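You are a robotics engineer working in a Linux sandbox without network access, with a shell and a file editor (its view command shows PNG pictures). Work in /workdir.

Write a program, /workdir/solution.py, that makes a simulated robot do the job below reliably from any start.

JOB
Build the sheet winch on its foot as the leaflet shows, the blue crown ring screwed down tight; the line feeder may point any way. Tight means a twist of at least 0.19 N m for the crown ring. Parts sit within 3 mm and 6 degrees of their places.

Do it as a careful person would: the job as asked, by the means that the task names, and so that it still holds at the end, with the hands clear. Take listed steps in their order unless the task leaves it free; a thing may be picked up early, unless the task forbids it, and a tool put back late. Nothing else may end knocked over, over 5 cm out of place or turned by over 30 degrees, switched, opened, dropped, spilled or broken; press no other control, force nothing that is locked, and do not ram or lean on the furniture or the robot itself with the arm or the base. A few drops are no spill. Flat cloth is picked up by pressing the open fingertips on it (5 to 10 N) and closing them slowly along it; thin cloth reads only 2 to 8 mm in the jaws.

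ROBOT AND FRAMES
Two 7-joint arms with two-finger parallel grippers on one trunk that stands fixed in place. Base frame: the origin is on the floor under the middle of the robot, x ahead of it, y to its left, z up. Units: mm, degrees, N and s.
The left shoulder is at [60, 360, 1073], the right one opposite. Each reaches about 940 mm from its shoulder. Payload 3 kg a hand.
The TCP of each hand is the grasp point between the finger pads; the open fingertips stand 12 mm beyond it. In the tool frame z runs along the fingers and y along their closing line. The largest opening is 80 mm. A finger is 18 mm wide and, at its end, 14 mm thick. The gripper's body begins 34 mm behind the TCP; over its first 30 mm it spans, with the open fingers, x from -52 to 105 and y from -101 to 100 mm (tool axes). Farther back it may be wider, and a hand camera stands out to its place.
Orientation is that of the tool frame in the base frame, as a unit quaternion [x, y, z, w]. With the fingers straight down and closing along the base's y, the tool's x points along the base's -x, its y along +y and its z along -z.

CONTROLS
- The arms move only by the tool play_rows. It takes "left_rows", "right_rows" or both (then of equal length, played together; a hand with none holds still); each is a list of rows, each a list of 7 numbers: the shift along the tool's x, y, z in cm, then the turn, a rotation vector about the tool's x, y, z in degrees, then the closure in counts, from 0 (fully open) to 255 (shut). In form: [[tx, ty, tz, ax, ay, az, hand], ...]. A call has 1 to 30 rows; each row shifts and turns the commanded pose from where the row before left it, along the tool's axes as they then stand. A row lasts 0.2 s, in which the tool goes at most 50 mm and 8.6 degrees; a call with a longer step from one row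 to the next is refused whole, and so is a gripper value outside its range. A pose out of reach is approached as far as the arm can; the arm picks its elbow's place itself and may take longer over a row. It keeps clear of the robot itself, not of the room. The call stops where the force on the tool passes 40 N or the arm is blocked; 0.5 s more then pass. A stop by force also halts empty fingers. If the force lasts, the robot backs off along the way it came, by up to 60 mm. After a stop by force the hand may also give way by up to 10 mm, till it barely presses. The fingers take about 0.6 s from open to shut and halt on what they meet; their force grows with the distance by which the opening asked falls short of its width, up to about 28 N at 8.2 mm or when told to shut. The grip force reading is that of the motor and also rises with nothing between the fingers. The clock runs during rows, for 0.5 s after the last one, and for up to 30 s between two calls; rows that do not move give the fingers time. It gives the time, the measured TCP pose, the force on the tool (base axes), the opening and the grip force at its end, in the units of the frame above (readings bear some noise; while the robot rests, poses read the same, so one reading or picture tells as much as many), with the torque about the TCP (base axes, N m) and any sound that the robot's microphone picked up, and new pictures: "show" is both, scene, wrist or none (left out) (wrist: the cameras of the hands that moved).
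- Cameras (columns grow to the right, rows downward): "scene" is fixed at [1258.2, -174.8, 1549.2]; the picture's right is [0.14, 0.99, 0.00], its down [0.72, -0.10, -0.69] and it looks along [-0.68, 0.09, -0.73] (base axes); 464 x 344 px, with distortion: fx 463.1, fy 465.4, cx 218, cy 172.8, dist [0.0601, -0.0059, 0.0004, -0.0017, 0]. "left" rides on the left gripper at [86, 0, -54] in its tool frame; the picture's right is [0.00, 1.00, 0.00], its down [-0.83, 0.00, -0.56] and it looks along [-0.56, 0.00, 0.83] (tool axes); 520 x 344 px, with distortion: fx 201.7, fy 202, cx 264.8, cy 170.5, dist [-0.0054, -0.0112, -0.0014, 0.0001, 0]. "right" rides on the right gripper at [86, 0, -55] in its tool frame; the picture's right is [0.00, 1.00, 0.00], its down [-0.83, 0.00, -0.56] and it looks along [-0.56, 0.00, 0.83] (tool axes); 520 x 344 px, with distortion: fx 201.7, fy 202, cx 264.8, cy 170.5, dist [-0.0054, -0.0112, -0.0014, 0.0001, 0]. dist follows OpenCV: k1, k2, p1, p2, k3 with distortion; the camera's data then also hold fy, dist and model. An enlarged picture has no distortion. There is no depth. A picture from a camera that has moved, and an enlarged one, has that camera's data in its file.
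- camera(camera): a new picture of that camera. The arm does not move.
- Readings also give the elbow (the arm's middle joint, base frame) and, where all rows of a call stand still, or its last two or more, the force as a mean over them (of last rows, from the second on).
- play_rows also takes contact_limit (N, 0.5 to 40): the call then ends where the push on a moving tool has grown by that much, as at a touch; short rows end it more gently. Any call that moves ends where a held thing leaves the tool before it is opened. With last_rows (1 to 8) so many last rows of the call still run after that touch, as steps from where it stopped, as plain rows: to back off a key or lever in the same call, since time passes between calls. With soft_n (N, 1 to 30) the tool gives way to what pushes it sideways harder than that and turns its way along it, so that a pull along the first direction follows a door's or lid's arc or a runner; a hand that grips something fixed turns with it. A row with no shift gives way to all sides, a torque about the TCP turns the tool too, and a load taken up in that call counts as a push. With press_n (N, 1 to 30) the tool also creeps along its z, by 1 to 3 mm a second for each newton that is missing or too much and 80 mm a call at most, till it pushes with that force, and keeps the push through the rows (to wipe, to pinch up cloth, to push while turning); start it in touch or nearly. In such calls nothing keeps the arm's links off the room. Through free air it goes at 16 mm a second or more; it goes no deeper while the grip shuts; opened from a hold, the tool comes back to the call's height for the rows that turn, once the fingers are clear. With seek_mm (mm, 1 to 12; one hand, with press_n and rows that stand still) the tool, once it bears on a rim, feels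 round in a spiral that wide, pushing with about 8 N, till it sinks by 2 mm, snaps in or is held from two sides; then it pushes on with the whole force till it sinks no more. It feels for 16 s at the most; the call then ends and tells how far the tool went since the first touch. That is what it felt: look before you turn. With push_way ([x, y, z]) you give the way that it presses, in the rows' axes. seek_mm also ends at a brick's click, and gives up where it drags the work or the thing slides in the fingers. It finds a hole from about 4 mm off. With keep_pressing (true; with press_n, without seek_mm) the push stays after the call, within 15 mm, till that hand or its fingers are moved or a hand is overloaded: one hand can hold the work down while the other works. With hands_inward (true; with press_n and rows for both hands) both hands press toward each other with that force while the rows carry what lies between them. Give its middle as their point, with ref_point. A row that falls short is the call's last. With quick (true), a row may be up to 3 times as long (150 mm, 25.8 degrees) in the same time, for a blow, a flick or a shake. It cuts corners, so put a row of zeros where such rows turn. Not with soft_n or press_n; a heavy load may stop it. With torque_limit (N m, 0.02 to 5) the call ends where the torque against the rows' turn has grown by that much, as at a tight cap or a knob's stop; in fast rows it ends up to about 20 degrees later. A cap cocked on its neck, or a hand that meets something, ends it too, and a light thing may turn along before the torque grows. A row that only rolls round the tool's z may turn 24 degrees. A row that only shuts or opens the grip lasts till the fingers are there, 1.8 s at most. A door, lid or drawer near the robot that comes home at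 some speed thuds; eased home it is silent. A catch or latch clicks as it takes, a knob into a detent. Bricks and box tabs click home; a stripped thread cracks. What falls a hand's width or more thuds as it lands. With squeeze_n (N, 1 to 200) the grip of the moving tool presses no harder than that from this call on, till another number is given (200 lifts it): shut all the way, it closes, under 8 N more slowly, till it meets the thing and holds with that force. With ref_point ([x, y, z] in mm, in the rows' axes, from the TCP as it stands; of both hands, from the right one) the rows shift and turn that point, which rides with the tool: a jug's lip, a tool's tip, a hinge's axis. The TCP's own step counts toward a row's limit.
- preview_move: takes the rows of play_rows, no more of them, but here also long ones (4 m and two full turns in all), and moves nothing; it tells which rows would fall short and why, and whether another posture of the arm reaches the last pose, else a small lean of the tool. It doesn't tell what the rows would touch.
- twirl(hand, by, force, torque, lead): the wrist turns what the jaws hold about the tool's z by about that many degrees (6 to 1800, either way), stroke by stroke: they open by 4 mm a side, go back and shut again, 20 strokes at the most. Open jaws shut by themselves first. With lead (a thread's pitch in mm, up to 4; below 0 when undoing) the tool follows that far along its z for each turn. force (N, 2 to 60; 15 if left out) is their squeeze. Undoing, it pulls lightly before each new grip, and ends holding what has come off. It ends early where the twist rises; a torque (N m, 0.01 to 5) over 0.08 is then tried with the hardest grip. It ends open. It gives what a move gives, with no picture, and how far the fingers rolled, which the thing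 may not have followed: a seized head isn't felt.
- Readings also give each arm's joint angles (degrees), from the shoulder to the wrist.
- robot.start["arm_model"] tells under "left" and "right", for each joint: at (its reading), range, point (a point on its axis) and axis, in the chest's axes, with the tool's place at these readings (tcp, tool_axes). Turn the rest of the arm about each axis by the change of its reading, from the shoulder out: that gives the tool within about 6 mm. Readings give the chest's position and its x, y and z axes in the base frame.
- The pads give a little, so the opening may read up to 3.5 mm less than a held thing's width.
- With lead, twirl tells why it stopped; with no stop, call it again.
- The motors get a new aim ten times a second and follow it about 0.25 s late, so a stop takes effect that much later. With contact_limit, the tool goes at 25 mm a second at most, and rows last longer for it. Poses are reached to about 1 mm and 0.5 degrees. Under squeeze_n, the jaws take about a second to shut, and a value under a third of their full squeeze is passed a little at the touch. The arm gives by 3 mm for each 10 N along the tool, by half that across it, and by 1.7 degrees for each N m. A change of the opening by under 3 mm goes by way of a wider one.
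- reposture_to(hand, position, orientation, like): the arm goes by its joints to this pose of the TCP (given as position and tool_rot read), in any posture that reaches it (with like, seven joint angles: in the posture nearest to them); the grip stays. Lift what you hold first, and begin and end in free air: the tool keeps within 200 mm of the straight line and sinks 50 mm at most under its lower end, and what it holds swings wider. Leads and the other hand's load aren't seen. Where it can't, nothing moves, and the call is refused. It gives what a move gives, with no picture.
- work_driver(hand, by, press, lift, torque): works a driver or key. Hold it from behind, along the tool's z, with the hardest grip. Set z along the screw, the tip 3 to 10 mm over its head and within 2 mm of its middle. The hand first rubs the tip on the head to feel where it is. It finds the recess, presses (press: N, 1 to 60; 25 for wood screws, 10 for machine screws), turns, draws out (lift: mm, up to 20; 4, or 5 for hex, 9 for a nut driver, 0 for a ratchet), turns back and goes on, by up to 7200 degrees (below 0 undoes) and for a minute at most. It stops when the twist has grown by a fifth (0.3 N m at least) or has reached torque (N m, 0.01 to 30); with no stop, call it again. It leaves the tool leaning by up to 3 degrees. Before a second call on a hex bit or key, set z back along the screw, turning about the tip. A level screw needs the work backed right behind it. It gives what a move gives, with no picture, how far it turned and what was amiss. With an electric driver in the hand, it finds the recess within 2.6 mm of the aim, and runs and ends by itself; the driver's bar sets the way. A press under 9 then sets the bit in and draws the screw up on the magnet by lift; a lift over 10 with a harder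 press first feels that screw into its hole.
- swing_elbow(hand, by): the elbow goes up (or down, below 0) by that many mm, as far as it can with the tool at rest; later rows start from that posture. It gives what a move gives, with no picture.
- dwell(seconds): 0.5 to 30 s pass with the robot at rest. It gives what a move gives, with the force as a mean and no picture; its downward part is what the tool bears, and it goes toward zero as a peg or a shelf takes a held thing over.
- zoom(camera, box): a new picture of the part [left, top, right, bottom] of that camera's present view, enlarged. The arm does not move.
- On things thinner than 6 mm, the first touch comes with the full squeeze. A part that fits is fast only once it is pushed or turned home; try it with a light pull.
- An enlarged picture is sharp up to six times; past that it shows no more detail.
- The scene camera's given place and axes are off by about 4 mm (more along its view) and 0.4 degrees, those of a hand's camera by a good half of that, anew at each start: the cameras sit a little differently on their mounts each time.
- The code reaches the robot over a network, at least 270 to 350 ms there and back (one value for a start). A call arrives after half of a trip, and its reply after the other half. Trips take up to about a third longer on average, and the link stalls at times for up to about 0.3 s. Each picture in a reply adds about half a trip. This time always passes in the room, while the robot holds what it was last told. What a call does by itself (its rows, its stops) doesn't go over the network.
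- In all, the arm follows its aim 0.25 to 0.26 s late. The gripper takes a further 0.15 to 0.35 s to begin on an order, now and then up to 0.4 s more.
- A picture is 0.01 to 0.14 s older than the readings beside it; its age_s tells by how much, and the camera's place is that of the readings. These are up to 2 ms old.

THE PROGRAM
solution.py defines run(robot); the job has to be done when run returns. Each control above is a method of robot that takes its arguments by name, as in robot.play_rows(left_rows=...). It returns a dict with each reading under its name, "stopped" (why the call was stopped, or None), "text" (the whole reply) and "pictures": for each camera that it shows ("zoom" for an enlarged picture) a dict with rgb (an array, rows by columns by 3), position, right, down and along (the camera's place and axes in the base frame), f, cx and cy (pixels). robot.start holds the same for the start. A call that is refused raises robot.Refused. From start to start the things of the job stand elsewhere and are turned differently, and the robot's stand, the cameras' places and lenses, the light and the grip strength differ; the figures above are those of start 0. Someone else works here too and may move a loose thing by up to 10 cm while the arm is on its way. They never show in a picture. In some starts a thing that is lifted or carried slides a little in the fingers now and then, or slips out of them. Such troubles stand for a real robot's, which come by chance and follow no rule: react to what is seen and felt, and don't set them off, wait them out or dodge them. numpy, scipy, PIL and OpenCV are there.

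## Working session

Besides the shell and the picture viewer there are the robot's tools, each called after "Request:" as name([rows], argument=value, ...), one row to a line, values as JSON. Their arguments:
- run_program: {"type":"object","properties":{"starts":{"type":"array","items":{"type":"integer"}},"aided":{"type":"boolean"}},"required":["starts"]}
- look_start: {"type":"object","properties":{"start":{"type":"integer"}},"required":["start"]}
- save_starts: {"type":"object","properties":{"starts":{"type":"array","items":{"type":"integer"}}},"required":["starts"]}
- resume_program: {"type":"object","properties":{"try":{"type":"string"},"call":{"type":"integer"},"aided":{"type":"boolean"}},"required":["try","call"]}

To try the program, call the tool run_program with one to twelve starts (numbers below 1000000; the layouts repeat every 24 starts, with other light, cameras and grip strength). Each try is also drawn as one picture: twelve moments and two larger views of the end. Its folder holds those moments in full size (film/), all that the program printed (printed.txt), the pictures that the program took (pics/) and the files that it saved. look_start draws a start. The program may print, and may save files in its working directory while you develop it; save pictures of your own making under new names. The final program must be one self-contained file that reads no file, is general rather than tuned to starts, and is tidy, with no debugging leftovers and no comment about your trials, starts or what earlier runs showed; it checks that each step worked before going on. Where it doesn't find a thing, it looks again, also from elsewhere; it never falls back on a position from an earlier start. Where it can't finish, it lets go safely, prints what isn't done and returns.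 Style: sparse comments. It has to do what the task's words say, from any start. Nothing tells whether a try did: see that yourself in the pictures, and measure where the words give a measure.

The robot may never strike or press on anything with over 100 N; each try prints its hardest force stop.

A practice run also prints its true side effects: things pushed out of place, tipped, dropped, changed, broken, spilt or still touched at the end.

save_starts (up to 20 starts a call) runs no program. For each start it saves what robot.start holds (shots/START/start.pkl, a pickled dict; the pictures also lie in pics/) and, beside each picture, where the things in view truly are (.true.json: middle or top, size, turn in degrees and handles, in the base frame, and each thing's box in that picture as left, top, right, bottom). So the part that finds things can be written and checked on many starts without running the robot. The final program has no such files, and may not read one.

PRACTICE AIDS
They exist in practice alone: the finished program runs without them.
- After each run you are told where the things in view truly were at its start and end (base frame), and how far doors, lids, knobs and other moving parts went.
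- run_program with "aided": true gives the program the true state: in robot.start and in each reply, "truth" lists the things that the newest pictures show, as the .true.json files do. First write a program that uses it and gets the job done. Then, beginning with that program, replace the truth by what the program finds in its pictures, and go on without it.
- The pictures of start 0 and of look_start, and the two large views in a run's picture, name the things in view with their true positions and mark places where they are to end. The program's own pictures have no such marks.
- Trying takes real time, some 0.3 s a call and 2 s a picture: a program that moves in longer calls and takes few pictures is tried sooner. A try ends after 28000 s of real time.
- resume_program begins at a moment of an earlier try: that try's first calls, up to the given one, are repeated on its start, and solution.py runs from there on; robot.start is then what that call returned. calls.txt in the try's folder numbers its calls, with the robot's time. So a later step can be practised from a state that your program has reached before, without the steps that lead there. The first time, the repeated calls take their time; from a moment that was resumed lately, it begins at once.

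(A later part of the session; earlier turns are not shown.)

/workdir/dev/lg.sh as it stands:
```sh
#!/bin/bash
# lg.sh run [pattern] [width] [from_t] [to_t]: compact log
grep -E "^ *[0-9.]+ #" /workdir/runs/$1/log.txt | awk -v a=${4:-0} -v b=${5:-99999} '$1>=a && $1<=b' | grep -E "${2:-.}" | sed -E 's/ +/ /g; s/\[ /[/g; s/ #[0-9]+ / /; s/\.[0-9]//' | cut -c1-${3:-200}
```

Request:
run_program(starts=[0,1,7,8,10,12,13,14,16,17,18,19], aided=true)

```text
start 0: the program ran to its end; ended at 835 s after 394 calls; force stops 0; side effects: none; picture: runs/023_start0/film.png
truly, at the start (base frame, mm): gear pin middle [819.0, -148.0, 738.0], turned 82.0 degrees; winch gear middle [428.0, -4.0, 732.0], turned -59.0 degrees; roller cage middle [288.0, 198.0, 736.0], turned 133.0 degrees; gear pin middle [401.0, 102.0, 738.0], turned 89.0 degrees; winch gear middle [322.0, 94.0, 732.0], turned -146.0 degrees; roller cage middle [320.0, -34.0, 736.0], turned -68.0 degrees; thrust ring middle [471.0, 174.0, 729.0], turned -103.0 degrees; bearing spacer middle [406.0, -77.0, 730.0], turned -17.0 degrees; winch drum middle [819.0, 156.0, 765.0], turned -10.0 degrees; tailing jaw middle [816.0, -36.0, 739.0], turned 164.0 degrees; line feeder middle [614.0, -164.0, 730.0], turned -171.0 degrees; drive shaft middle [620.0, -110.0, 799.0], turned 0.0 degrees; crown ring middle [771.0, -125.0, 734.0], turned -4.0 degrees; leaflet middle [528.0, 355.0, 858.0], turned 3.0 degrees; winch parts block middle [610.0, -110.0, 748.0], turned 0.0 degrees
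truly, at the end (base frame, mm): gear pin middle [647.0, 51.0, 751.0], turned -9.0 degrees; winch gear middle [574.0, 50.0, 754.0], turned -31.0 degrees; gear pin middle [573.0, 50.0, 750.0], turned 67.0 degrees; winch gear middle [647.0, 51.0, 754.0], turned -174.0 degrees; roller cage middle [320.0, -34.0, 736.0], turned -68.0 degrees; thrust ring middle [471.0, 174.0, 729.0], turned -103.0 degrees; bearing spacer middle [406.0, -77.0, 730.0], turned -17.0 degrees; winch drum middle [819.0, 156.0, 765.0], turned -10.0 degrees; tailing jaw middle [816.0, -36.0, 739.0], turned 164.0 degrees; line feeder middle [614.0, -164.0, 730.0], turned -171.0 degrees; drive shaft middle [620.0, -110.0, 799.0], turned 0.0 degrees; crown ring middle [771.0, -125.0, 734.0], turned -4.0 degrees; winch parts block middle [610.0, -110.0, 748.0], turned 0.0 degrees; leaflet middle [528.0, 355.0, 858.0], turned 3.0 degrees; pump housing middle [985.0, 2.0, 753.0], turned 0.0 degrees
built 4 tight False t 834.7 ['0:injected drop', '0:gear pin is not as it was between the fingers', '2:injected drop', '3:the gear is not where it was']

start 1: the program ran to its end; ended at 564 s after 272 calls; force stops 0; side effects: none; picture: runs/023_start1/film.png
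truly, at the start (base frame, mm): gear pin middle [477.0, 104.0, 738.0], turned 142.0 degrees; winch gear middle [382.0, -172.0, 732.0], turned -87.0 degrees; roller cage middle [544.0, 197.0, 736.0], turned -57.0 degrees; gear pin middle [775.0, 7.0, 738.0], turned 57.0 degrees; winch gear middle [326.0, 87.0, 732.0], turned -115.0 degrees; roller cage middle [417.0, -22.0, 736.0], turned 158.0 degrees; thrust ring middle [339.0, -30.0, 729.0], turned -115.0 degrees; bearing spacer middle [415.0, 80.0, 730.0], turned -138.0 degrees; winch drum middle [813.0, 149.0, 765.0], turned -97.0 degrees; tailing jaw middle [838.0, -3.0, 739.0], turned 5.0 degrees; line feeder middle [469.0, -54.0, 730.0], turned -146.0 degrees; drive shaft middle [578.0, -123.0, 799.0], turned -4.0 degrees; crown ring middle [750.0, -91.0, 734.0], turned 94.0 degrees; leaflet middle [629.0, 354.0, 858.0], turned -4.0 degrees; winch parts block middle [568.0, -122.0, 748.0], turned -4.0 degrees
truly, at the end (base frame, mm): gear pin middle [647.0, 50.0, 750.0], turned -13.0 degrees; winch gear middle [648.0, 50.0, 754.0], turned -90.0 degrees; roller cage middle [544.0, 197.0, 736.0], turned -57.0 degrees; gear pin middle [573.0, 51.0, 751.0], turned 7.0 degrees; winch gear middle [573.0, 51.0, 754.0], turned 111.0 degrees; roller cage middle [417.0, -22.0, 736.0], turned 158.0 degrees; thrust ring middle [339.0, -30.0, 729.0], turned -115.0 degrees; bearing spacer middle [415.0, 80.0, 730.0], turned -138.0 degrees; winch drum middle [813.0, 149.0, 765.0], turned -97.0 degrees; tailing jaw middle [838.0, -3.0, 739.0], turned 5.0 degrees; line feeder middle [469.0, -54.0, 730.0], turned -146.0 degrees; drive shaft middle [578.0, -123.0, 799.0], turned -4.0 degrees; crown ring middle [750.0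, -91.0, 734.0], turned 94.0 degrees; leaflet middle [629.0, 354.0, 858.0], turned -4.0 degrees; winch parts block middle [568.0, -122.0, 748.0], turned -4.0 degrees; pump housing middle [985.0, 2.0, 753.0], turned 0.0 degrees
built 4 tight False t 563.2 ['1:injected drop', '3:injected drop']

start 7: the program ran to its end; ended at 1046 s after 443 calls; force stops 0; side effects: none; picture: runs/023_start7/film.png
truly, at the start (base frame, mm): gear pin middle [426.0, 282.0, 738.0], turned 66.0 degrees; winch gear middle [315.0, 187.0, 732.0], turned -40.0 degrees; roller cage middle [313.0, 8.0, 736.0], turned -74.0 degrees; gear pin middle [588.0, -70.0, 738.0], turned -50.0 degrees; winch gear middle [482.0, 93.0, 732.0], turned -135.0 degrees; roller cage middle [481.0, 309.0, 736.0], turned -148.0 degrees; thrust ring middle [422.0, 177.0, 729.0], turned 15.0 degrees; bearing spacer middle [494.0, 196.0, 730.0], turned 156.0 degrees; winch drum middle [822.0, 197.0, 765.0], turned 84.0 degrees; tailing jaw middle [839.0, 55.0, 739.0], turned -8.0 degrees; line feeder middle [379.0, 77.0, 730.0], turned -65.0 degrees; drive shaft middle [596.0, -11.0, 799.0], turned 4.0 degrees; crown ring middle [820.0, -46.0, 734.0], turned -110.0 degrees; leaflet middle [564.0, 456.0, 858.0], turned 0.0 degrees; winch parts block middle [586.0, -12.0, 748.0], turned 4.0 degrees
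truly, at the end (base frame, mm): gear pin middle [572.0, 150.0, 750.0], turned -169.0 degrees; winch gear middle [648.0, 151.0, 754.0], turned -88.0 degrees; roller cage middle [313.0, 8.0, 736.0], turned -74.0 degrees; gear pin middle [647.0, 150.0, 751.0], turned -52.0 degrees; winch gear middle [572.0, 150.0, 754.0], turned -84.0 degrees; roller cage middle [481.0, 309.0, 736.0], turned -148.0 degrees; thrust ring middle [422.0, 177.0, 729.0], turned 15.0 degrees; bearing spacer middle [495.0, 274.0, 730.0], turned 63.0 degrees; winch drum middle [822.0, 197.0, 765.0], turned 84.0 degrees; tailing jaw middle [839.0, 55.0, 739.0], turned -8.0 degrees; line feeder middle [379.0, 77.0, 730.0], turned -65.0 degrees; drive shaft middle [596.0, -11.0, 799.0], turned 4.0 degrees; crown ring middle [820.0, -46.0, 734.0], turned -110.0 degrees; winch parts block middle [586.0, -12.0, 748.0], turned 4.0 degrees; leaflet middle [564.0, 456.0, 858.0], turned 0.0 degrees; pump housing middle [985.0, 102.0, 753.0], turned 0.0 degrees
built 4 tight False t 1045.1 ['0:injected drop', '0:the gear pin is not where it was', '0:the gear pin is not where it was', '2:l; the commanded pose is now the measured one', '3:injected drop']

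start 8: the program ran to its end; ended at 665 s after 320 calls; force stops 0; side effects: none; picture: runs/023_start8/film.png
truly, at the start (base frame, mm): gear pin middle [400.0, -63.0, 738.0], turned 127.0 degrees; winch gear middle [456.0, -106.0, 732.0], turned -113.0 degrees; roller cage middle [333.0, 207.0, 736.0], turned 22.0 degrees; gear pin middle [355.0, -106.0, 738.0], turned -73.0 degrees; winch gear middle [423.0, 106.0, 732.0], turned 177.0 degrees; roller cage middle [427.0, -18.0, 736.0], turned 177.0 degrees; thrust ring middle [601.0, 185.0, 729.0], turned 146.0 degrees; bearing spacer middle [459.0, 193.0, 730.0], turned -67.0 degrees; winch drum middle [812.0, 149.0, 765.0], turned 159.0 degrees; tailing jaw middle [856.0, -11.0, 739.0], turned 59.0 degrees; line feeder middle [794.0, -145.0, 730.0], turned -26.0 degrees; drive shaft middle [650.0, -121.0, 799.0], turned 5.0 degrees; crown ring middle [830.0, -124.0, 734.0], turned 149.0 degrees; leaflet middle [605.0, 365.0, 858.0], turned 2.0 degrees; winch parts block middle [640.0, -122.0, 748.0], turned 5.0 degrees
truly, at the end (base frame, mm): gear pin middle [647.0, 51.0, 750.0], turned -78.0 degrees; winch gear middle [647.0, 51.0, 754.0], turned -64.0 degrees; roller cage middle [333.0, 207.0, 736.0], turned 22.0 degrees; gear pin middle [573.0, 51.0, 750.0], turned 154.0 degrees; winch gear middle [573.0, 51.0, 754.0], turned -48.0 degrees; roller cage middle [427.0, -18.0, 736.0], turned 177.0 degrees; thrust ring middle [610.0, 50.0, 770.0], turned 118.0 degrees; bearing spacer middle [459.0, 193.0, 730.0], turned -67.0 degrees; winch drum middle [812.0, 149.0, 765.0], turned 159.0 degrees; tailing jaw middle [856.0, -11.0, 739.0], turned 59.0 degrees; line feeder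 middle [794.0, -145.0, 730.0], turned -26.0 degrees; drive shaft middle [650.0, -121.0, 799.0], turned 5.0 degrees; crown ring middle [830.0, -124.0, 734.0], turned 149.0 degrees; leaflet middle [605.0, 365.0, 858.0], turned 2.0 degrees; winch parts block middle [640.0, -122.0, 748.0], turned 5.0 degrees; pump housing middle [985.0, 2.0, 753.0], turned 0.0 degrees
built 5 tight False t 663.9 ['1:injected drop', '4:injected drop']

start 10: the program ran to its end; ended at 541 s after 237 calls; force stops 0; side effects: none; picture: runs/023_start10/film.png
truly, at the start (base frame, mm): gear pin middle [577.0, -159.0, 738.0], turned -140.0 degrees; winch gear middle [583.0, 164.0, 732.0], turned 86.0 degrees; roller cage middle [775.0, 166.0, 736.0], turned -52.0 degrees; gear pin middle [590.0, 300.0, 738.0], turned 105.0 degrees; winch gear middle [652.0, 247.0, 732.0], turned 41.0 degrees; roller cage middle [779.0, 264.0, 736.0], turned 80.0 degrees; thrust ring middle [873.0, 177.0, 729.0], turned 2.0 degrees; bearing spacer middle [886.0, 103.0, 730.0], turned -55.0 degrees; winch drum middle [822.0, -210.0, 765.0], turned 17.0 degrees; tailing jaw middle [650.0, -177.0, 739.0], turned -93.0 degrees; line feeder middle [572.0, -310.0, 730.0], turned 63.0 degrees; drive shaft middle [600.0, -14.0, 799.0], turned -95.0 degrees; crown ring middle [549.0, -246.0, 734.0], turned 103.0 degrees; pump housing middle [702.0, -385.0, 753.0], turned -90.0 degrees; housing nut middle [590.0, -490.0, 739.0], turned -90.0 degrees; housing nut middle [590.0, -560.0, 739.0], turned -90.0 degrees
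truly, at the end (base frame, mm): gear pin middle [750.0, 27.0, 750.0], turned -145.0 degrees; winch gear middle [583.0, 164.0, 732.0], turned 86.0 degrees; roller cage middle [775.0, 166.0, 736.0], turned -52.0 degrees; gear pin middle [750.0, -47.0, 750.0], turned -32.0 degrees; winch gear middle [652.0, 247.0, 732.0], turned 41.0 degrees; roller cage middle [779.0, 264.0, 736.0], turned 80.0 degrees; thrust ring middle [873.0, 177.0, 729.0], turned 2.0 degrees; bearing spacer middle [886.0, 103.0, 730.0], turned -55.0 degrees; winch drum middle [822.0, -210.0, 765.0], turned 17.0 degrees; tailing jaw middle [650.0, -177.0, 739.0], turned -93.0 degrees; line feeder middle [572.0, -310.0, 730.0], turned 63.0 degrees; drive shaft middle [600.0, -14.0, 799.0], turned -95.0 degrees; crown ring middle [549.0, -246.0, 734.0], turned 103.0 degrees; winch parts block middle [601.0, -4.0, 748.0], turned -95.0 degrees; leaflet middle [1072.0, 29.0, 858.0], turned -87.0 degrees
built 2 tight False t 539.7 ['0:injected drop', '1:gear pin cannot reach its place as it is held']

start 12: the program ran to its end; ended at 692 s after 316 calls; force stops 0; side effects: none; picture: runs/023_start12/film.png
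truly, at the start (base frame, mm): gear pin middle [508.0, 170.0, 738.0], turned 31.0 degrees; winch gear middle [460.0, -138.0, 732.0], turned 89.0 degrees; roller cage middle [324.0, -101.0, 736.0], turned 20.0 degrees; gear pin middle [724.0, -162.0, 738.0], turned -57.0 degrees; winch gear middle [449.0, -24.0, 732.0], turned -17.0 degrees; roller cage middle [328.0, 35.0, 736.0], turned -169.0 degrees; thrust ring middle [427.0, 166.0, 729.0], turned 161.0 degrees; bearing spacer middle [573.0, 211.0, 730.0], turned -85.0 degrees; winch drum middle [768.0, 133.0, 765.0], turned 49.0 degrees; tailing jaw middle [839.0, -27.0, 739.0], turned -99.0 degrees; line feeder middle [487.0, 96.0, 730.0], turned -114.0 degrees; drive shaft middle [620.0, -95.0, 799.0], turned 7.0 degrees; crown ring middle [810.0, -127.0, 734.0], turned -103.0 degrees; leaflet middle [650.0, 368.0, 858.0], turned 5.0 degrees; winch parts block middle [610.0, -96.0, 748.0], turned 7.0 degrees
truly, at the end (base frame, mm): gear pin middle [647.0, 50.0, 750.0], turned 80.0 degrees; winch gear middle [431.0, -130.0, 732.0], turned 87.0 degrees; roller cage middle [324.0, -101.0, 736.0], turned 20.0 degrees; gear pin middle [573.0, 50.0, 750.0], turned 72.0 degrees; winch gear middle [449.0, -24.0, 732.0], turned -17.0 degrees; roller cage middle [328.0, 35.0, 736.0], turned -169.0 degrees; thrust ring middle [427.0, 166.0, 729.0], turned 161.0 degrees; bearing spacer middle [573.0, 213.0, 730.0], turned -85.0 degrees; winch drum middle [761.0, 200.0, 765.0], turned 50.0 degrees; tailing jaw middle [839.0, -27.0, 739.0], turned -99.0 degrees; line feeder middle [442.0, 71.0, 730.0], turned -171.0 degrees; drive shaft middle [620.0, -95.0, 799.0], turned 7.0 degrees; crown ring middle [810.0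, -127.0, 734.0], turned -103.0 degrees; winch parts block middle [610.0, -96.0, 748.0], turned 7.0 degrees; leaflet middle [650.0, 368.0, 858.0], turned 5.0 degrees; pump housing middle [985.0, 2.0, 753.0], turned 0.0 degrees
built 2 tight False t 691.3 ['0:injected drop', '1:injected drop']

start 13: the program ran to its end; ended at 694 s after 340 calls; force stops 0; side effects: none; picture: runs/023_start13/film.png
truly, at the start (base frame, mm): gear pin middle [317.0, -64.0, 738.0], turned 34.0 degrees; winch gear middle [366.0, 98.0, 732.0], turned -170.0 degrees; roller cage middle [442.0, -4.0, 736.0], turned 6.0 degrees; gear pin middle [471.0, 38.0, 738.0], turned -1.0 degrees; winch gear middle [375.0, -135.0, 732.0], turned 142.0 degrees; roller cage middle [445.0, 90.0, 736.0], turned -50.0 degrees; thrust ring middle [531.0, 195.0, 729.0], turned 145.0 degrees; bearing spacer middle [341.0, 180.0, 730.0], turned 107.0 degrees; winch drum middle [815.0, 118.0, 765.0], turned 105.0 degrees; tailing jaw middle [797.0, -42.0, 739.0], turned -85.0 degrees; line feeder middle [464.0, -104.0, 739.0], turned 159.0 degrees; drive shaft middle [558.0, -116.0, 799.0], turned -17.0 degrees; crown ring middle [881.0, -132.0, 734.0], turned 53.0 degrees; leaflet middle [501.0, 369.0, 858.0], turned -1.0 degrees; winch parts block middle [549.0, -113.0, 748.0], turned -17.0 degrees
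truly, at the end (base frame, mm): gear pin middle [647.0, 50.0, 750.0], turned 179.0 degrees; winch gear middle [366.0, 98.0, 732.0], turned -170.0 degrees; roller cage middle [442.0, -4.0, 736.0], turned 6.0 degrees; gear pin middle [573.0, 51.0, 750.0], turned -73.0 degrees; winch gear middle [375.0, -135.0, 732.0], turned 142.0 degrees; roller cage middle [445.0, 90.0, 736.0], turned -50.0 degrees; thrust ring middle [531.0, 195.0, 729.0], turned 145.0 degrees; bearing spacer middle [341.0, 180.0, 730.0], turned 107.0 degrees; winch drum middle [815.0, 118.0, 765.0], turned 105.0 degrees; tailing jaw middle [797.0, -42.0, 739.0], turned -85.0 degrees; line feeder middle [464.0, -104.0, 739.0], turned 159.0 degrees; drive shaft middle [558.0, -116.0, 799.0], turned -17.0 degrees; crown ring middle [881.0, -132.0, 734.0], turned 53.0 degrees; winch parts block middle [549.0, -113.0, 748.0], turned -17.0 degrees; pump housing middle [985.0, 2.0, 753.0], turned 0.0 degrees; leaflet middle [501.0, 369.0, 858.0], turned -1.0 degrees
built 2 tight False t 692.9 ['1:injected drop', '1:gear pin cannot reach its place as it is held', '1:l; the commanded pose is now the measured one']

start 14: the program ran to its end; ended at 808 s after 353 calls; force stops 0; side effects: none; picture: runs/023_start14/film.png
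truly, at the start (base frame, mm): gear pin middle [614.0, -116.0, 738.0], turned -8.0 degrees; winch gear middle [448.0, -58.0, 732.0], turned -123.0 degrees; roller cage middle [511.0, 160.0, 736.0], turned 84.0 degrees; gear pin middle [613.0, 264.0, 738.0], turned -165.0 degrees; winch gear middle [361.0, -86.0, 732.0], turned -176.0 degrees; roller cage middle [435.0, 244.0, 736.0], turned 112.0 degrees; thrust ring middle [438.0, 24.0, 729.0], turned -40.0 degrees; bearing spacer middle [565.0, 234.0, 730.0], turned 81.0 degrees; winch drum middle [883.0, 182.0, 765.0], turned -84.0 degrees; tailing jaw middle [841.0, 24.0, 739.0], turned 160.0 degrees; line feeder middle [727.0, 247.0, 730.0], turned -5.0 degrees; drive shaft middle [647.0, -45.0, 799.0], turned -6.0 degrees; crown ring middle [814.0, -69.0, 734.0], turned -171.0 degrees; leaflet middle [668.0, 420.0, 858.0], turned -3.0 degrees; winch parts block middle [637.0, -44.0, 748.0], turned -6.0 degrees
truly, at the end (base frame, mm): gear pin middle [636.0, -30.0, 756.0], turned -4.0 degrees; winch gear middle [448.0, -58.0, 732.0], turned -123.0 degrees; roller cage middle [511.0, 160.0, 736.0], turned 84.0 degrees; gear pin middle [623.0, 100.0, 750.0], turned -149.0 degrees; winch gear middle [361.0, -86.0, 732.0], turned -176.0 degrees; roller cage middle [435.0, 244.0, 736.0], turned 112.0 degrees; thrust ring middle [438.0, 24.0, 729.0], turned -40.0 degrees; bearing spacer middle [565.0, 234.0, 730.0], turned 81.0 degrees; winch drum middle [883.0, 182.0, 765.0], turned -84.0 degrees; tailing jaw middle [841.0, 24.0, 739.0], turned 160.0 degrees; line feeder middle [727.0, 247.0, 730.0], turned -5.0 degrees; drive shaft middle [647.0, -45.0, 799.0], turned -6.0 degrees; crown ring middle [814.0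, -69.0, 734.0], turned -171.0 degrees; winch parts block middle [637.0, -44.0, 748.0], turned -6.0 degrees; pump housing middle [1035.0, 52.0, 753.0], turned 0.0 degrees
built 1 tight False t 807.4 ['0:injected drop', '1:no grip suits the gear pin', '1:no grip suits the gear pin', '1:no grip suits the gear pin', '1:no grip suits the gear pin', '1:no grip suits the gear pin', '1:no grip suits the gear pin']

start 16: the program ran to its end; ended at 2746 s after 996 calls; force stops 0; side effects: none; picture: runs/023_start16/film.png
truly, at the start (base frame, mm): gear pin middle [586.0, 219.0, 738.0], turned 96.0 degrees; winch gear middle [461.0, 227.0, 732.0], turned 164.0 degrees; roller cage middle [366.0, 71.0, 736.0], turned -93.0 degrees; gear pin middle [729.0, 34.0, 738.0], turned -171.0 degrees; winch gear middle [466.0, 146.0, 732.0], turned -133.0 degrees; roller cage middle [374.0, -53.0, 736.0], turned -100.0 degrees; thrust ring middle [373.0, 191.0, 729.0], turned -105.0 degrees; bearing spacer middle [631.0, 240.0, 730.0], turned 170.0 degrees; winch drum middle [820.0, 79.0, 765.0], turned 2.0 degrees; tailing jaw middle [875.0, -79.0, 739.0], turned -174.0 degrees; line feeder middle [721.0, -68.0, 739.0], turned 128.0 degrees; drive shaft middle [607.0, -36.0, 799.0], turned 2.0 degrees; crown ring middle [761.0, -47.0, 734.0], turned -154.0 degrees; leaflet middle [657.0, 420.0, 858.0], turned -2.0 degrees; winch parts block middle [597.0, -36.0, 748.0], turned 2.0 degrees
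truly, at the end (base frame, mm): gear pin middle [643.0, 99.0, 755.0], turned -35.0 degrees; winch gear middle [461.0, 227.0, 732.0], turned 164.0 degrees; roller cage middle [366.0, 71.0, 736.0], turned -93.0 degrees; gear pin middle [573.0, 100.0, 750.0], turned -130.0 degrees; winch gear middle [466.0, 146.0, 732.0], turned -133.0 degrees; thrust ring middle [373.0, 191.0, 729.0], turned -105.0 degrees; bearing spacer middle [631.0, 240.0, 730.0], turned 170.0 degrees; winch drum middle [820.0, 79.0, 765.0], turned 2.0 degrees; tailing jaw middle [451.0, 51.0, 739.0], turned -173.0 degrees; line feeder middle [721.0, -68.0, 739.0], turned 128.0 degrees; drive shaft middle [607.0, -36.0, 799.0], turned 2.0 degrees; crown ring middle [761.0, -47.0, 734.0], turned -154.0 degrees; pump housing middle [985.0, 52.0, 753.0], turned 0.0 degrees; housing nut middle [1090.0, -60.0, 739.0], turned 0.0 degrees; housing nut middle [1160.0, -60.0, 739.0], turned 0.0 degrees; winch parts block middle [597.0, -36.0, 748.0], turned 2.0 degrees
built 1 tight False t 2745.4 ['0:injected drop', '1:the gear pin does not sit in its place', '1:the gear pin is not in sight', '1:the gear pin is not in sight', '1:no grip suits the gear pin', '1:no grip suits the gear pin', '1:no grip suits the gear pin']

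start 17: the program ran to its end; ended at 421 s after 198 calls; force stops 0; side effects: none; picture: runs/023_start17/film.png
truly, at the start (base frame, mm): gear pin middle [510.0, 103.0, 738.0], turned 175.0 degrees; winch gear middle [468.0, -44.0, 732.0], turned 178.0 degrees; roller cage middle [369.0, 154.0, 736.0], turned 132.0 degrees; gear pin middle [505.0, 33.0, 738.0], turned -82.0 degrees; winch gear middle [459.0, 34.0, 732.0], turned 167.0 degrees; roller cage middle [345.0, 53.0, 736.0], turned 44.0 degrees; thrust ring middle [607.0, 201.0, 729.0], turned -149.0 degrees; bearing spacer middle [489.0, 211.0, 730.0], turned 36.0 degrees; winch drum middle [809.0, 116.0, 765.0], turned 75.0 degrees; tailing jaw middle [854.0, -38.0, 739.0], turned -106.0 degrees; line feeder middle [603.0, -49.0, 744.0], turned -63.0 degrees; drive shaft middle [669.0, -100.0, 799.0], turned 12.0 degrees; crown ring middle [873.0, -135.0, 734.0], turned 144.0 degrees; leaflet middle [596.0, 367.0, 858.0], turned 1.0 degrees; winch parts block middle [659.0, -102.0, 748.0], turned 12.0 degrees
truly, at the end (base frame, mm): gear pin middle [573.0, 50.0, 750.0], turned -142.0 degrees; winch gear middle [468.0, -44.0, 732.0], turned 178.0 degrees; roller cage middle [369.0, 154.0, 736.0], turned 132.0 degrees; gear pin middle [647.0, 50.0, 750.0], turned -15.0 degrees; winch gear middle [459.0, 34.0, 732.0], turned 167.0 degrees; roller cage middle [345.0, 53.0, 736.0], turned 44.0 degrees; thrust ring middle [607.0, 201.0, 729.0], turned -149.0 degrees; bearing spacer middle [489.0, 211.0, 730.0], turned 36.0 degrees; winch drum middle [809.0, 116.0, 765.0], turned 75.0 degrees; tailing jaw middle [854.0, -38.0, 739.0], turned -106.0 degrees; line feeder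 middle [451.0, 130.0, 730.0], turned 29.0 degrees; drive shaft middle [669.0, -100.0, 799.0], turned 12.0 degrees; crown ring middle [873.0, -135.0, 734.0], turned 144.0 degrees; winch parts block middle [659.0, -102.0, 748.0], turned 12.0 degrees; pump housing middle [985.0, 2.0, 753.0], turned 0.0 degrees; leaflet middle [596.0, 367.0, 858.0], turned 1.0 degrees
built 2 tight False t 420.1 ['1:injected drop']

start 18: the program ran to its end; ended at 819 s after 306 calls; force stops 0; side effects: none; picture: runs/023_start18/film.png
truly, at the start (base frame, mm): gear pin middle [659.0, 3.0, 738.0], turned 16.0 degrees; winch gear middle [766.0, 174.0, 732.0], turned 61.0 degrees; roller cage middle [678.0, 143.0, 736.0], turned 170.0 degrees; gear pin middle [610.0, -226.0, 738.0], turned -44.0 degrees; winch gear middle [566.0, 265.0, 732.0], turned -155.0 degrees; roller cage middle [677.0, 219.0, 736.0], turned -7.0 degrees; thrust ring middle [904.0, 229.0, 729.0], turned -8.0 degrees; bearing spacer middle [900.0, 303.0, 730.0], turned 74.0 degrees; winch drum middle [828.0, -221.0, 765.0], turned -26.0 degrees; tailing jaw middle [596.0, -146.0, 739.0], turned -108.0 degrees; line feeder middle [811.0, 82.0, 736.0], turned -68.0 degrees; drive shaft middle [576.0, 25.0, 799.0], turned -101.0 degrees; crown ring middle [691.0, -272.0, 734.0], turned -50.0 degrees; housing nut middle [590.0, -490.0, 739.0], turned -90.0 degrees; pump housing middle [702.0, -385.0, 753.0], turned -90.0 degrees; winch parts block middle [578.0, 35.0, 748.0], turned -101.0 degrees
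truly, at the end (base frame, mm): gear pin middle [750.0, -47.0, 750.0], turned -42.0 degrees; winch gear middle [766.0, 174.0, 732.0], turned 61.0 degrees; roller cage middle [678.0, 143.0, 736.0], turned 170.0 degrees; gear pin middle [750.0, 27.0, 750.0], turned 44.0 degrees; winch gear middle [566.0, 265.0, 732.0], turned -155.0 degrees; roller cage middle [677.0, 219.0, 736.0], turned -7.0 degrees; thrust ring middle [904.0, 229.0, 729.0], turned -8.0 degrees; bearing spacer middle [900.0, 303.0, 730.0], turned 74.0 degrees; winch drum middle [828.0, -221.0, 765.0], turned -26.0 degrees; tailing jaw middle [596.0, -146.0, 739.0], turned -108.0 degrees; line feeder middle [811.0, 250.0, 730.0], turned -49.0 degrees; drive shaft middle [576.0, 25.0, 799.0], turned -101.0 degrees; crown ring middle [691.0, -272.0, 734.0], turned -50.0 degrees; winch parts block middle [578.0, 35.0, 748.0], turned -101.0 degrees; leaflet middle [1054.0, -112.0, 858.0], turned -95.0 degrees; pump housing middle [702.0, -385.0, 753.0], turned -90.0 degrees
built 2 tight False t 818.1 ['0:rs met something on their way to the gear pin', '1:the right arm fell short']

start 19: the program ran to its end; ended at 420 s after 199 calls; force stops 0; side effects: none; picture: runs/023_start19/film.png
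truly, at the start (base frame, mm): gear pin middle [326.0, 54.0, 738.0], turned 133.0 degrees; winch gear middle [390.0, 187.0, 732.0], turned 125.0 degrees; roller cage middle [627.0, 300.0, 736.0], turned 102.0 degrees; gear pin middle [317.0, 168.0, 738.0], turned 77.0 degrees; winch gear middle [441.0, 301.0, 732.0], turned -112.0 degrees; roller cage middle [411.0, 77.0, 736.0], turned -116.0 degrees; thrust ring middle [541.0, 318.0, 729.0], turned -157.0 degrees; bearing spacer middle [350.0, -63.0, 730.0], turned 61.0 degrees; winch drum middle [826.0, 237.0, 765.0], turned -69.0 degrees; tailing jaw middle [792.0, 81.0, 739.0], turned 23.0 degrees; line feeder middle [658.0, 139.0, 747.0], turned -64.0 degrees; drive shaft middle [542.0, 0.0, 799.0], turned 0.0 degrees; crown ring middle [823.0, -18.0, 734.0], turned 157.0 degrees; leaflet middle [574.0, 482.0, 858.0], turned 0.0 degrees; winch parts block middle [532.0, 0.0, 748.0], turned 0.0 degrees
truly, at the end (base frame, mm): gear pin middle [573.0, 151.0, 750.0], turned -170.0 degrees; winch gear middle [390.0, 187.0, 732.0], turned 125.0 degrees; roller cage middle [627.0, 300.0, 736.0], turned 102.0 degrees; gear pin middle [647.0, 151.0, 750.0], turned 27.0 degrees; winch gear middle [441.0, 301.0, 732.0], turned -112.0 degrees; roller cage middle [411.0, 77.0, 736.0], turned -116.0 degrees; thrust ring middle [541.0, 318.0, 729.0], turned -157.0 degrees; bearing spacer middle [350.0, -63.0, 730.0], turned 61.0 degrees; winch drum middle [826.0, 237.0, 765.0], turned -69.0 degrees; tailing jaw middle [792.0, 81.0, 739.0], turned 23.0 degrees; line feeder middle [709.0, -1.0, 730.0], turned 170.0 degrees; drive shaft middle [542.0, 0.0, 799.0], turned 0.0 degrees; crown ring middle [823.0, -18.0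, 734.0], turned 157.0 degrees; winch parts block middle [532.0, 0.0, 748.0], turned 0.0 degrees; leaflet middle [574.0, 482.0, 858.0], turned 0.0 degrees; pump housing middle [985.0, 102.0, 753.0], turned 0.0 degrees
built 2 tight False t 419.6 ['0:injected drop']
```

```bash
cd /workdir; for s in 0 1 7 8 10 12 13 14 16 17 18 19; do tail -1 runs/023_start$s/log.txt | sed 's/.*end;//' | tr '\n' ' '; done; echo; bash dev/lg.sh 023_start16 "> (take|recover|lower|set_|look_in|seated)|< (lower|look_in|seated)|!!|hunt|creep|·|FAULT|fingers|~" 210 180 520 | head -90
```

```text
 real 1728 s, cpu 325 s  real 1343 s, cpu 217 s  real 2156 s, cpu 496 s  real 1415 s, cpu 214 s  real 1059 s, cpu 156 s  real 1398 s, cpu 185 s  real 1407 s, cpu 177 s  real 1791 s, cpu 379 s  real 4815 s, cpu 1414 s  real 904 s, cpu 109 s  real 1698 s, cpu 310 s  real 873 s, cpu 112 s 
 181 fingers 80 -> 79.9 [628. 67.7 925.2][150. 0. -12.] F [0.1 0.3 0.1]
 181 ~ ov005 gear pin@[573.5 99.7 735. ] tilt0 m0.11 moved [0.3 0.4 -2. ]
 188 ~ ov006 gear pin@[573.2 99.5 735.6] tilt0 m0.12 moved [0. 0.1 -1.4]
 193 ~ ov007 gear pin@[573.8 99.1 734.5] tilt0 m0.11 moved [0.6 -0.2 -2.5]
 193 < seated False cpu2
 251 hunt ov008 gear pin [580.2 201.4 737. ] -> gear pin@[571.4 220.2 729.9] tilt90 m0.62 [580. 209.5 730. ] cpu27 truth: pin[580, 209, 730] t90 feed[721, -68, 739] t36
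 251 > take gear pin@[729.2 33.3 725. ] tilt0 m0.50, pick(left w10 play10 [724.1 32.8 750.9][-174. 0. 10.] c7) 
 284 fingers 20 -> 19.5 [628.1 188.1 925.2][165. -0. 4.] F [0. 0.1 0.2]
 288 ~ ov009 gear pin@[729.1 33.8 725. ] tilt0 m0.61 moved [-0. 0.5 0. ]
 291 creep to [724. 33.2 769.3] err [-0.1 -0.8 -0. ] [0. 0.1 0.3] lag [0.6 -0.1 0.2] F [-0.3 0.5 -0.1]
 292 creep to [724. 33.2 755.9] err [-0.2 0.5 -0.6] [0.4 -0.2 -0.1] lag [0.5 0.5 -0.4] F [0.6 0.2 0.8]
 293 creep to [724. 33.2 750.9] err [0.2 -1. 0.9] [-0.4 -0.4 -0.2] lag [0.7 -0.5 0.5] F [-0.1 0.2 0.5]
 295 fingers 0 -> 8.5 [724.2 32.3 751.6][-174. -0. 10.] F [-0.1 -0.1 -0.1]
 303 > look_in_hand left 
 303 ~ ov010 gear pin@[573.7 101.3 766.6] tilt1 m0.59 moved [0. 0.2 0.3]
 303 ~ ov011 gear pin@[573.7 101.3 766.7] tilt1 m0.59 moved [0.1 0.2 0.4]
 303 < look_in_hand 0.57 cpu0
 303 > lower left, [573.8 100.4 737. ][-141. 0. -180.], 10, 0.00 
 305 creep to [569.7 96.9 782.2] err [0.8 0.1 -0.8] [0. 0.4 -0. ] lag [0.2 0.7 0.4] F [-0.1 0.5 0.2]
 307 creep to [569.7 96.9 776.2] err [-0.1 -0.6 -0.1] [0. -0.4 -0.1] lag [0.1 0. 0.3] F [-0.1 -0.2 -0.4]
 308 · play_ l {'contact_limit': 8} p [569.0, 96.5, 771.5] F [-1.4, 0.3, 0.9] o 8.9 STOP stopped in row 4 (left hand): the force stopped in row 4 (left hand): the force on the tool changed by as much as was ask
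 308 creep to [569.7 96.9 760.7] err [-0.2 -0.3 10.9] [-0. -0.3 -0.1] lag [0. 0. 0.] F [-1.4 0.3 0.9]
 316 · play_ l {'press_n': 9, 'seek_mm': 4, 'push_way': [-0.18633180140073832, -0.004455803944626427, 0.9824767710220749]} p [566.8, 95.7, 762.9] F [-0.4, -1.9, 0.5] o 9.0 STOP stopped in row 3 (left hand): it 
 316 < lower True cpu0
 317 fingers 19.0 -> 19.1 [567.4 96.3 763. ][-140. -1. 11.] F [-0.1 -0.3 0. ]
 319 > seated gear pin@[573.8 100.4 737. ] tilt0 m0.00 
 326 fingers 80 -> 79.4 [618.8 145.1 924.9][-135. -0. -12.] F [0.1 -0.1 0.3]
 326 ~ ov012 gear pin@[573.7 100.5 737.3] tilt0 m0.84 moved [-0.2 0.1 0.3]
 326 < seated True cpu1
 326 > take gear pin@[571.4 220.2 729.9] tilt90 m0.62, pick(left w10 play10 [573.5 217.6 741.1][-51. 0. -32.] c7) 
 330 fingers 20 -> 20.4 [618.8 145.2 924.9][-135. -0. -12.] F [0.1 -0. -0. ]
 335 ~ ov013 gear pin@[588. 200.1 729.9] tilt90 m0.41 moved [-0.4 0.9 0. ]
 337 creep to [573. 218.5 755.1] err [0.6 -0.2 0.1] [0.1 -0. -0.1] lag [-0.1 0. -0.6] F [0.5 0.5 0.3]
 339 creep to [573. 218.5 746.1] err [0.2 0. 0.3] [0.1 -0. -0.1] lag [0.2 0. -0.3] F [0.8 -0.2 1.2]
 340 creep to [573. 218.5 741.1] err [-0.2 0.6 0.4] [-0.2 0.2 0.4] lag [-0. 0.6 0. ] F [-0.2 0.1 0.2]
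 342 fingers 0 -> 8.6 [572.8 219.2 741.5][-50. 0. -32.] F [0.2 0.1 0.1]
 353 > look_in_hand left 
 353 ~ ov014 gear pin@[645.1 99.4 763.4] tilt2 m0.41 moved [-1.6 -1.2 -0.7]
 353 ~ ov015 gear pin@[644.5 99. 755.8] tilt5 m0.62 moved [-2.3 -1.5 -8.2]
 353 < look_in_hand 9.09 cpu0
 353 > look_in_hand left 
 353 ~ ov016 gear pin@[644.5 99.3 754.3] tilt4 m0.61 moved [0.1 0.2 -1.7]
 353 ~ ov017 gear pin@[643.4 98.7 747. ] tilt5 m0.75 moved [-1. -0.4 -9. ]
 353 < look_in_hand 9.16 cpu0
 360 > look_in_hand left 
 360 ~ ov018 gear pin@[648.2 101.5 763.2] tilt0 m0.78 moved [0.3 0. -1. ]
 360 ~ ov019 gear pin@[648.2 101.6 756.8] tilt0 m0.82 moved [0.3 0.1 -7.4]
 360 < look_in_hand 1.02 cpu0
 360 > lower left, [647.8 100.5 737. ][39. 0. 180.], 10, 0.00 
 362 creep to [656.9 108.4 799.7] err [-0.5 -0.2 0.3] [-0. -0.3 0.4] lag [-0.5 1. -0. ] F [-0.2 -0.2 -0.3]
 364 creep to [656.9 108.4 793.7] err [-0.1 -0.2 -0.2] [-0.1 0.3 -0.2] lag [-0.6 0.9 -0.2] F [0.1 0.8 0.1]
 365 creep to [656.9 108.4 778.2] err [-0.9 -1.4 0.4] [0.3 0.1 -0.2] lag [-1.4 -0.5 0.2] F [0. 0.1 -0.2]
 365 < lower True cpu0
 367 fingers 18.6 -> 18.8 [656.1 107.1 778.8][39. 1. 54.] F [0.2 0. 0.1]
 369 > seated gear pin@[647.8 100.5 737. ] tilt0 m0.00 
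 377 fingers 80 -> 79.9 [602.2 55.2 926. ][45. -0. -12.] F [0.1 -0.1 -0. ]
 377 ~ ov020 gear pin@[647. 100.7 732.5] tilt0 m0.14 moved [-0.9 0.3 -4.5]
 385 ~ ov021 gear pin@[647.6 99.6 731.2] tilt0 m0.06 moved [-0.2 -0.9 -5.8]
 390 ~ ov022 gear pin@[647.8 100.6 733.7] tilt0 m0.07 moved [0. 0.1 -3.3]
 390 < seated False cpu2
 390 !! advance Trouble('the gear pin does not sit in its place') truth: pin[643, 99, 755] t158 feed[721, -68, 739] t36
 390 > recover 
 393 > seated gear pin@[647.8 100.5 737. ] tilt0 m0.00 {'match': 0.4}
 393 ~ ov023 gear pin@[647.5 100.4 734.4] tilt0 m0.09 moved [-0.3 -0.1 -2.6]
 398 ~ ov024 gear pin@[647.1 101.2 731.5] tilt0 m0.19 moved [-0.8 0.7 -5.5]
 406 ~ ov025 gear pin@[648.6 99.7 742. ] tilt0 m0.18 moved [0.7 -0.7 5. ]
 406 < seated False cpu2
 467 hunt ov026 gear pin [634.2 93.4 737. ] -> None None cpu39 truth: pin[643, 99, 755] t158 feed[721, -68, 739] t36
 513 hunt ov027 gear pin [634.2 105.4 823. ] -> None None cpu35 truth: pin[643, 99, 755] t158 feed[721, -68, 739] t36
```

```bash
cd /workdir && cat dev/t29.py; python dev/t29.py 023_start16:014 023_start16:015 023_start16:017 023_start16:018
```

```text
exec(open('/workdir/dev/vt.py').read())
import glob
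ims=[];lab=[]
for a in sys.argv[1:]:
    r,n=a.split(':'); d=ov('/workdir/runs/%s/ov%03d.pkl'%(r,int(n))); p=d['P'][0]; t=d['thing']; s=Thing(t.kind,d['start'])
    uv=p.project(np.vstack([s.rim(),t.rim()])); lo=np.maximum(uv.min(0)-25,0).astype(int); hi=(uv.max(0)+25).astype(int); k=3
    for th in ([],[s],[t]):
        ims.append(overlay(p,th,k)[k*lo[1]:k*hi[1],k*lo[0]:k*hi[0]]); lab.append(a)
mont(ims,6,300,330,lab)
```

View /workdir/tmp/m.png

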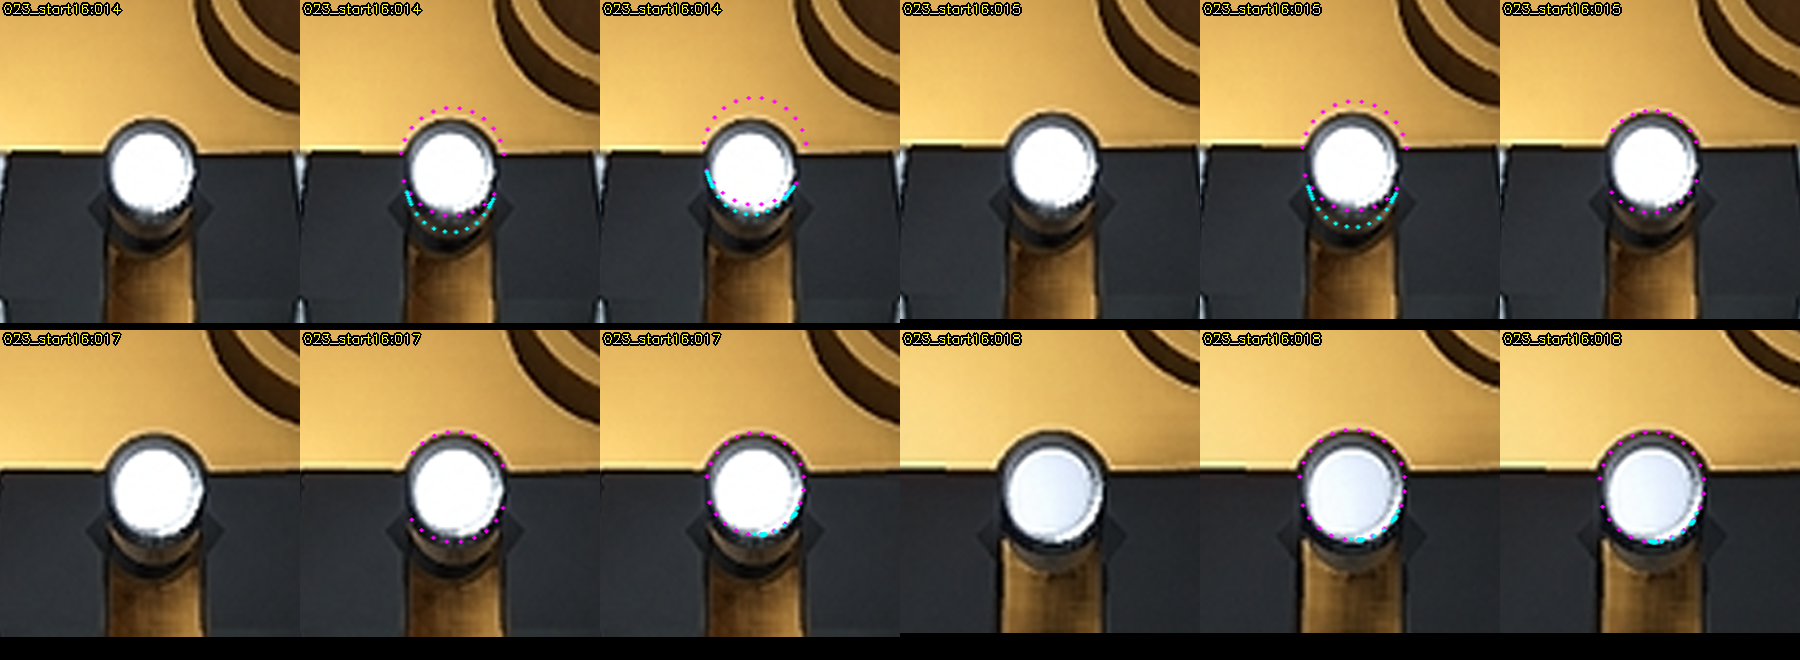

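```bash
cd /workdir && bash dev/lg.sh 023_start16 "> (take|recover|set_as)|< (lower|seated|plan_as|set_as|study)|!!|hunt.*-> g|FAULT|seen" 190 520 3000 | sed 's/truth.*//' | head -50; echo; bash dev/lg.sh 023_start14 "> (take|recover|set_as)|< (lower|seated|plan_as|set_as|study)|!!|hunt|FAULT" 220 100 520 | head -20
```

```text
 860 seen leaf(655,328 t0 m74) bloc(598,-36 t0 m53) hous(986,60 t0 m51) shaf(608,-37 t0 m47) drum(820,78 t0 m57) jaw(875,-79 t0 m56) ring(761,-47 t0 m66) spac(631,240 t0 m64) ring(374,191 t0
 860 !! advance Trouble('the gear pin is not in sight') 
 860 > recover 
1280 seen leaf(655,328 t0 m74) bloc(598,-36 t0 m53) hous(986,60 t0 m51) shaf(608,-37 t0 m47) drum(820,78 t0 m57) jaw(875,-79 t0 m56) ring(761,-47 t0 m66) spac(631,240 t0 m64) ring(374,191 t0
1280 !! advance Trouble('the gear pin is not in sight') 
1280 > recover 
1304 < seated False cpu1
1756 < study gear pin@[984.5 -72.4 725.8] tilt22 m0.32 cpu2
1756 seen leaf(655,328 t0 m74) bloc(598,-36 t0 m53) hous(986,60 t0 m51) shaf(608,-37 t0 m47) drum(820,78 t0 m57) jaw(875,-79 t0 m56) ring(761,-47 t0 m66) spac(631,240 t0 m64) ring(374,191 t0
1756 > set_aside gear pin@[984.5 -72.4 725.8] tilt22 m0.32 {'wanted': True}
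1756 < plan_aside None cpu4
1756 < set_aside False cpu4
1756 > set_aside tailing jaw@[875.3 -79.1 725. ] tilt0 m0.56 
1756 < plan_aside (pick(right w44 play10 [871.9 -80.1 759.4][-162. 0. 30.] c4), [450.3 49.3 725. ][-160. 0. -180.]) cpu1
1756 > take tailing jaw@[875.3 -79.1 725. ] tilt0 m0.56, pick(right w44 play10 [871.9 -80.1 759.4][-162. 0. 30.] c4) 
1809 < study tailing jaw@[451.1 49.7 725. ] tilt0 m0.58 cpu2
1809 < set_aside True cpu5
1809 > set_aside gear pin@[984.5 -72.4 725.8] tilt22 m0.32 {'wanted': True}
1809 < plan_aside None cpu3
1809 < set_aside False cpu3
1809 !! make_way Trouble('no grip suits the gear pin') 
1809 > recover 
1835 < seated False cpu2
2272 < study gear pin@[985.8 -74.3 725.5] tilt18 m0.34 cpu2
2272 seen leaf(655,328 t0 m74) bloc(598,-36 t0 m53) hous(986,60 t0 m51) shaf(608,-37 t0 m47) drum(820,78 t0 m57) ring(761,-47 t0 m66) spac(631,240 t0 m64) ring(374,191 t0 m72) gear(461,226 t
2272 > set_aside gear pin@[985.8 -74.3 725.5] tilt18 m0.34 {'wanted': True}
2272 < plan_aside None cpu4
2272 < set_aside False cpu4
2272 !! make_way Trouble('no grip suits the gear pin') 
2272 > recover 
2745 < study gear pin@[983.7 -72.1 725.8] tilt22 m0.32 cpu1
2745 seen leaf(655,328 t0 m74) bloc(598,-36 t0 m53) hous(986,60 t0 m51) shaf(608,-37 t0 m47) drum(820,78 t0 m57) ring(761,-47 t0 m66) spac(631,240 t0 m64) ring(374,191 t0 m72) gear(461,226 t
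2745 > set_aside gear pin@[983.7 -72.1 725.8] tilt22 m0.32 {'wanted': True}
2745 < plan_aside None cpu3
2745 < set_aside False cpu3
2745 !! make_way Trouble('no grip suits the gear pin') 

 135 < study gear@[362.5 -85.9 725. ] tilt0 m0.42 cpu2
 175 < study line feeder@[712.7 248.7 733.2] tilt19 m0.61 cpu3
 175 > take gear pin@[615.2 -115.1 725. ] tilt0 m0.52, pick(left w10 play10 [609.2 -113.9 751.9][168. 0. 20.] c2) 
 199 FAULT gear pin 0.4 [629.3 -28.3 907. ]
 207 !! advance Trouble('injected drop') truth: feed[727, 247, 730] t20
 207 > recover 
 224 < seated False cpu2
 283 hunt ov014 gear pin [637.7 -31.3 737. ] -> gear pin@[637.5 -30. 743.8] tilt1 m0.84 [637.8 -30. 757.5] cpu37 truth: feed[727, 247, 730] t20
 283 > take gear pin@[613.5 265.7 725. ] tilt0 m0.47, pick(right w10 play10 [608.2 262.6 751.9][-150. 0. 20.] c2) 
 359 < lower True cpu0
 370 < seated True cpu1
 370 > set_aside gear pin@[637.5 -30. 743.8] tilt1 m0.84 {'wanted': True}
 370 < plan_aside None cpu3
 370 < set_aside False cpu3
 370 > set_aside drive shaft@[647.7 -44.6 729. ] tilt0 m0.40 
 370 < set_aside False cpu0
 370 !! make_way Trouble('no grip suits the gear pin') truth: feed[727, 247, 730] t20
 370 > recover 
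 437 hunt ov019 gear pin [637.7 -31.3 737. ] -> gear pin@[636.2 -29.4 744.1] tilt0 m0.90 [636.3 -29.4 757.8] cpu37 truth: feed[727, 247, 730] t20
 437 > set_aside gear pin@[636.2 -29.4 744.1] tilt0 m0.90 {'wanted': True}
```

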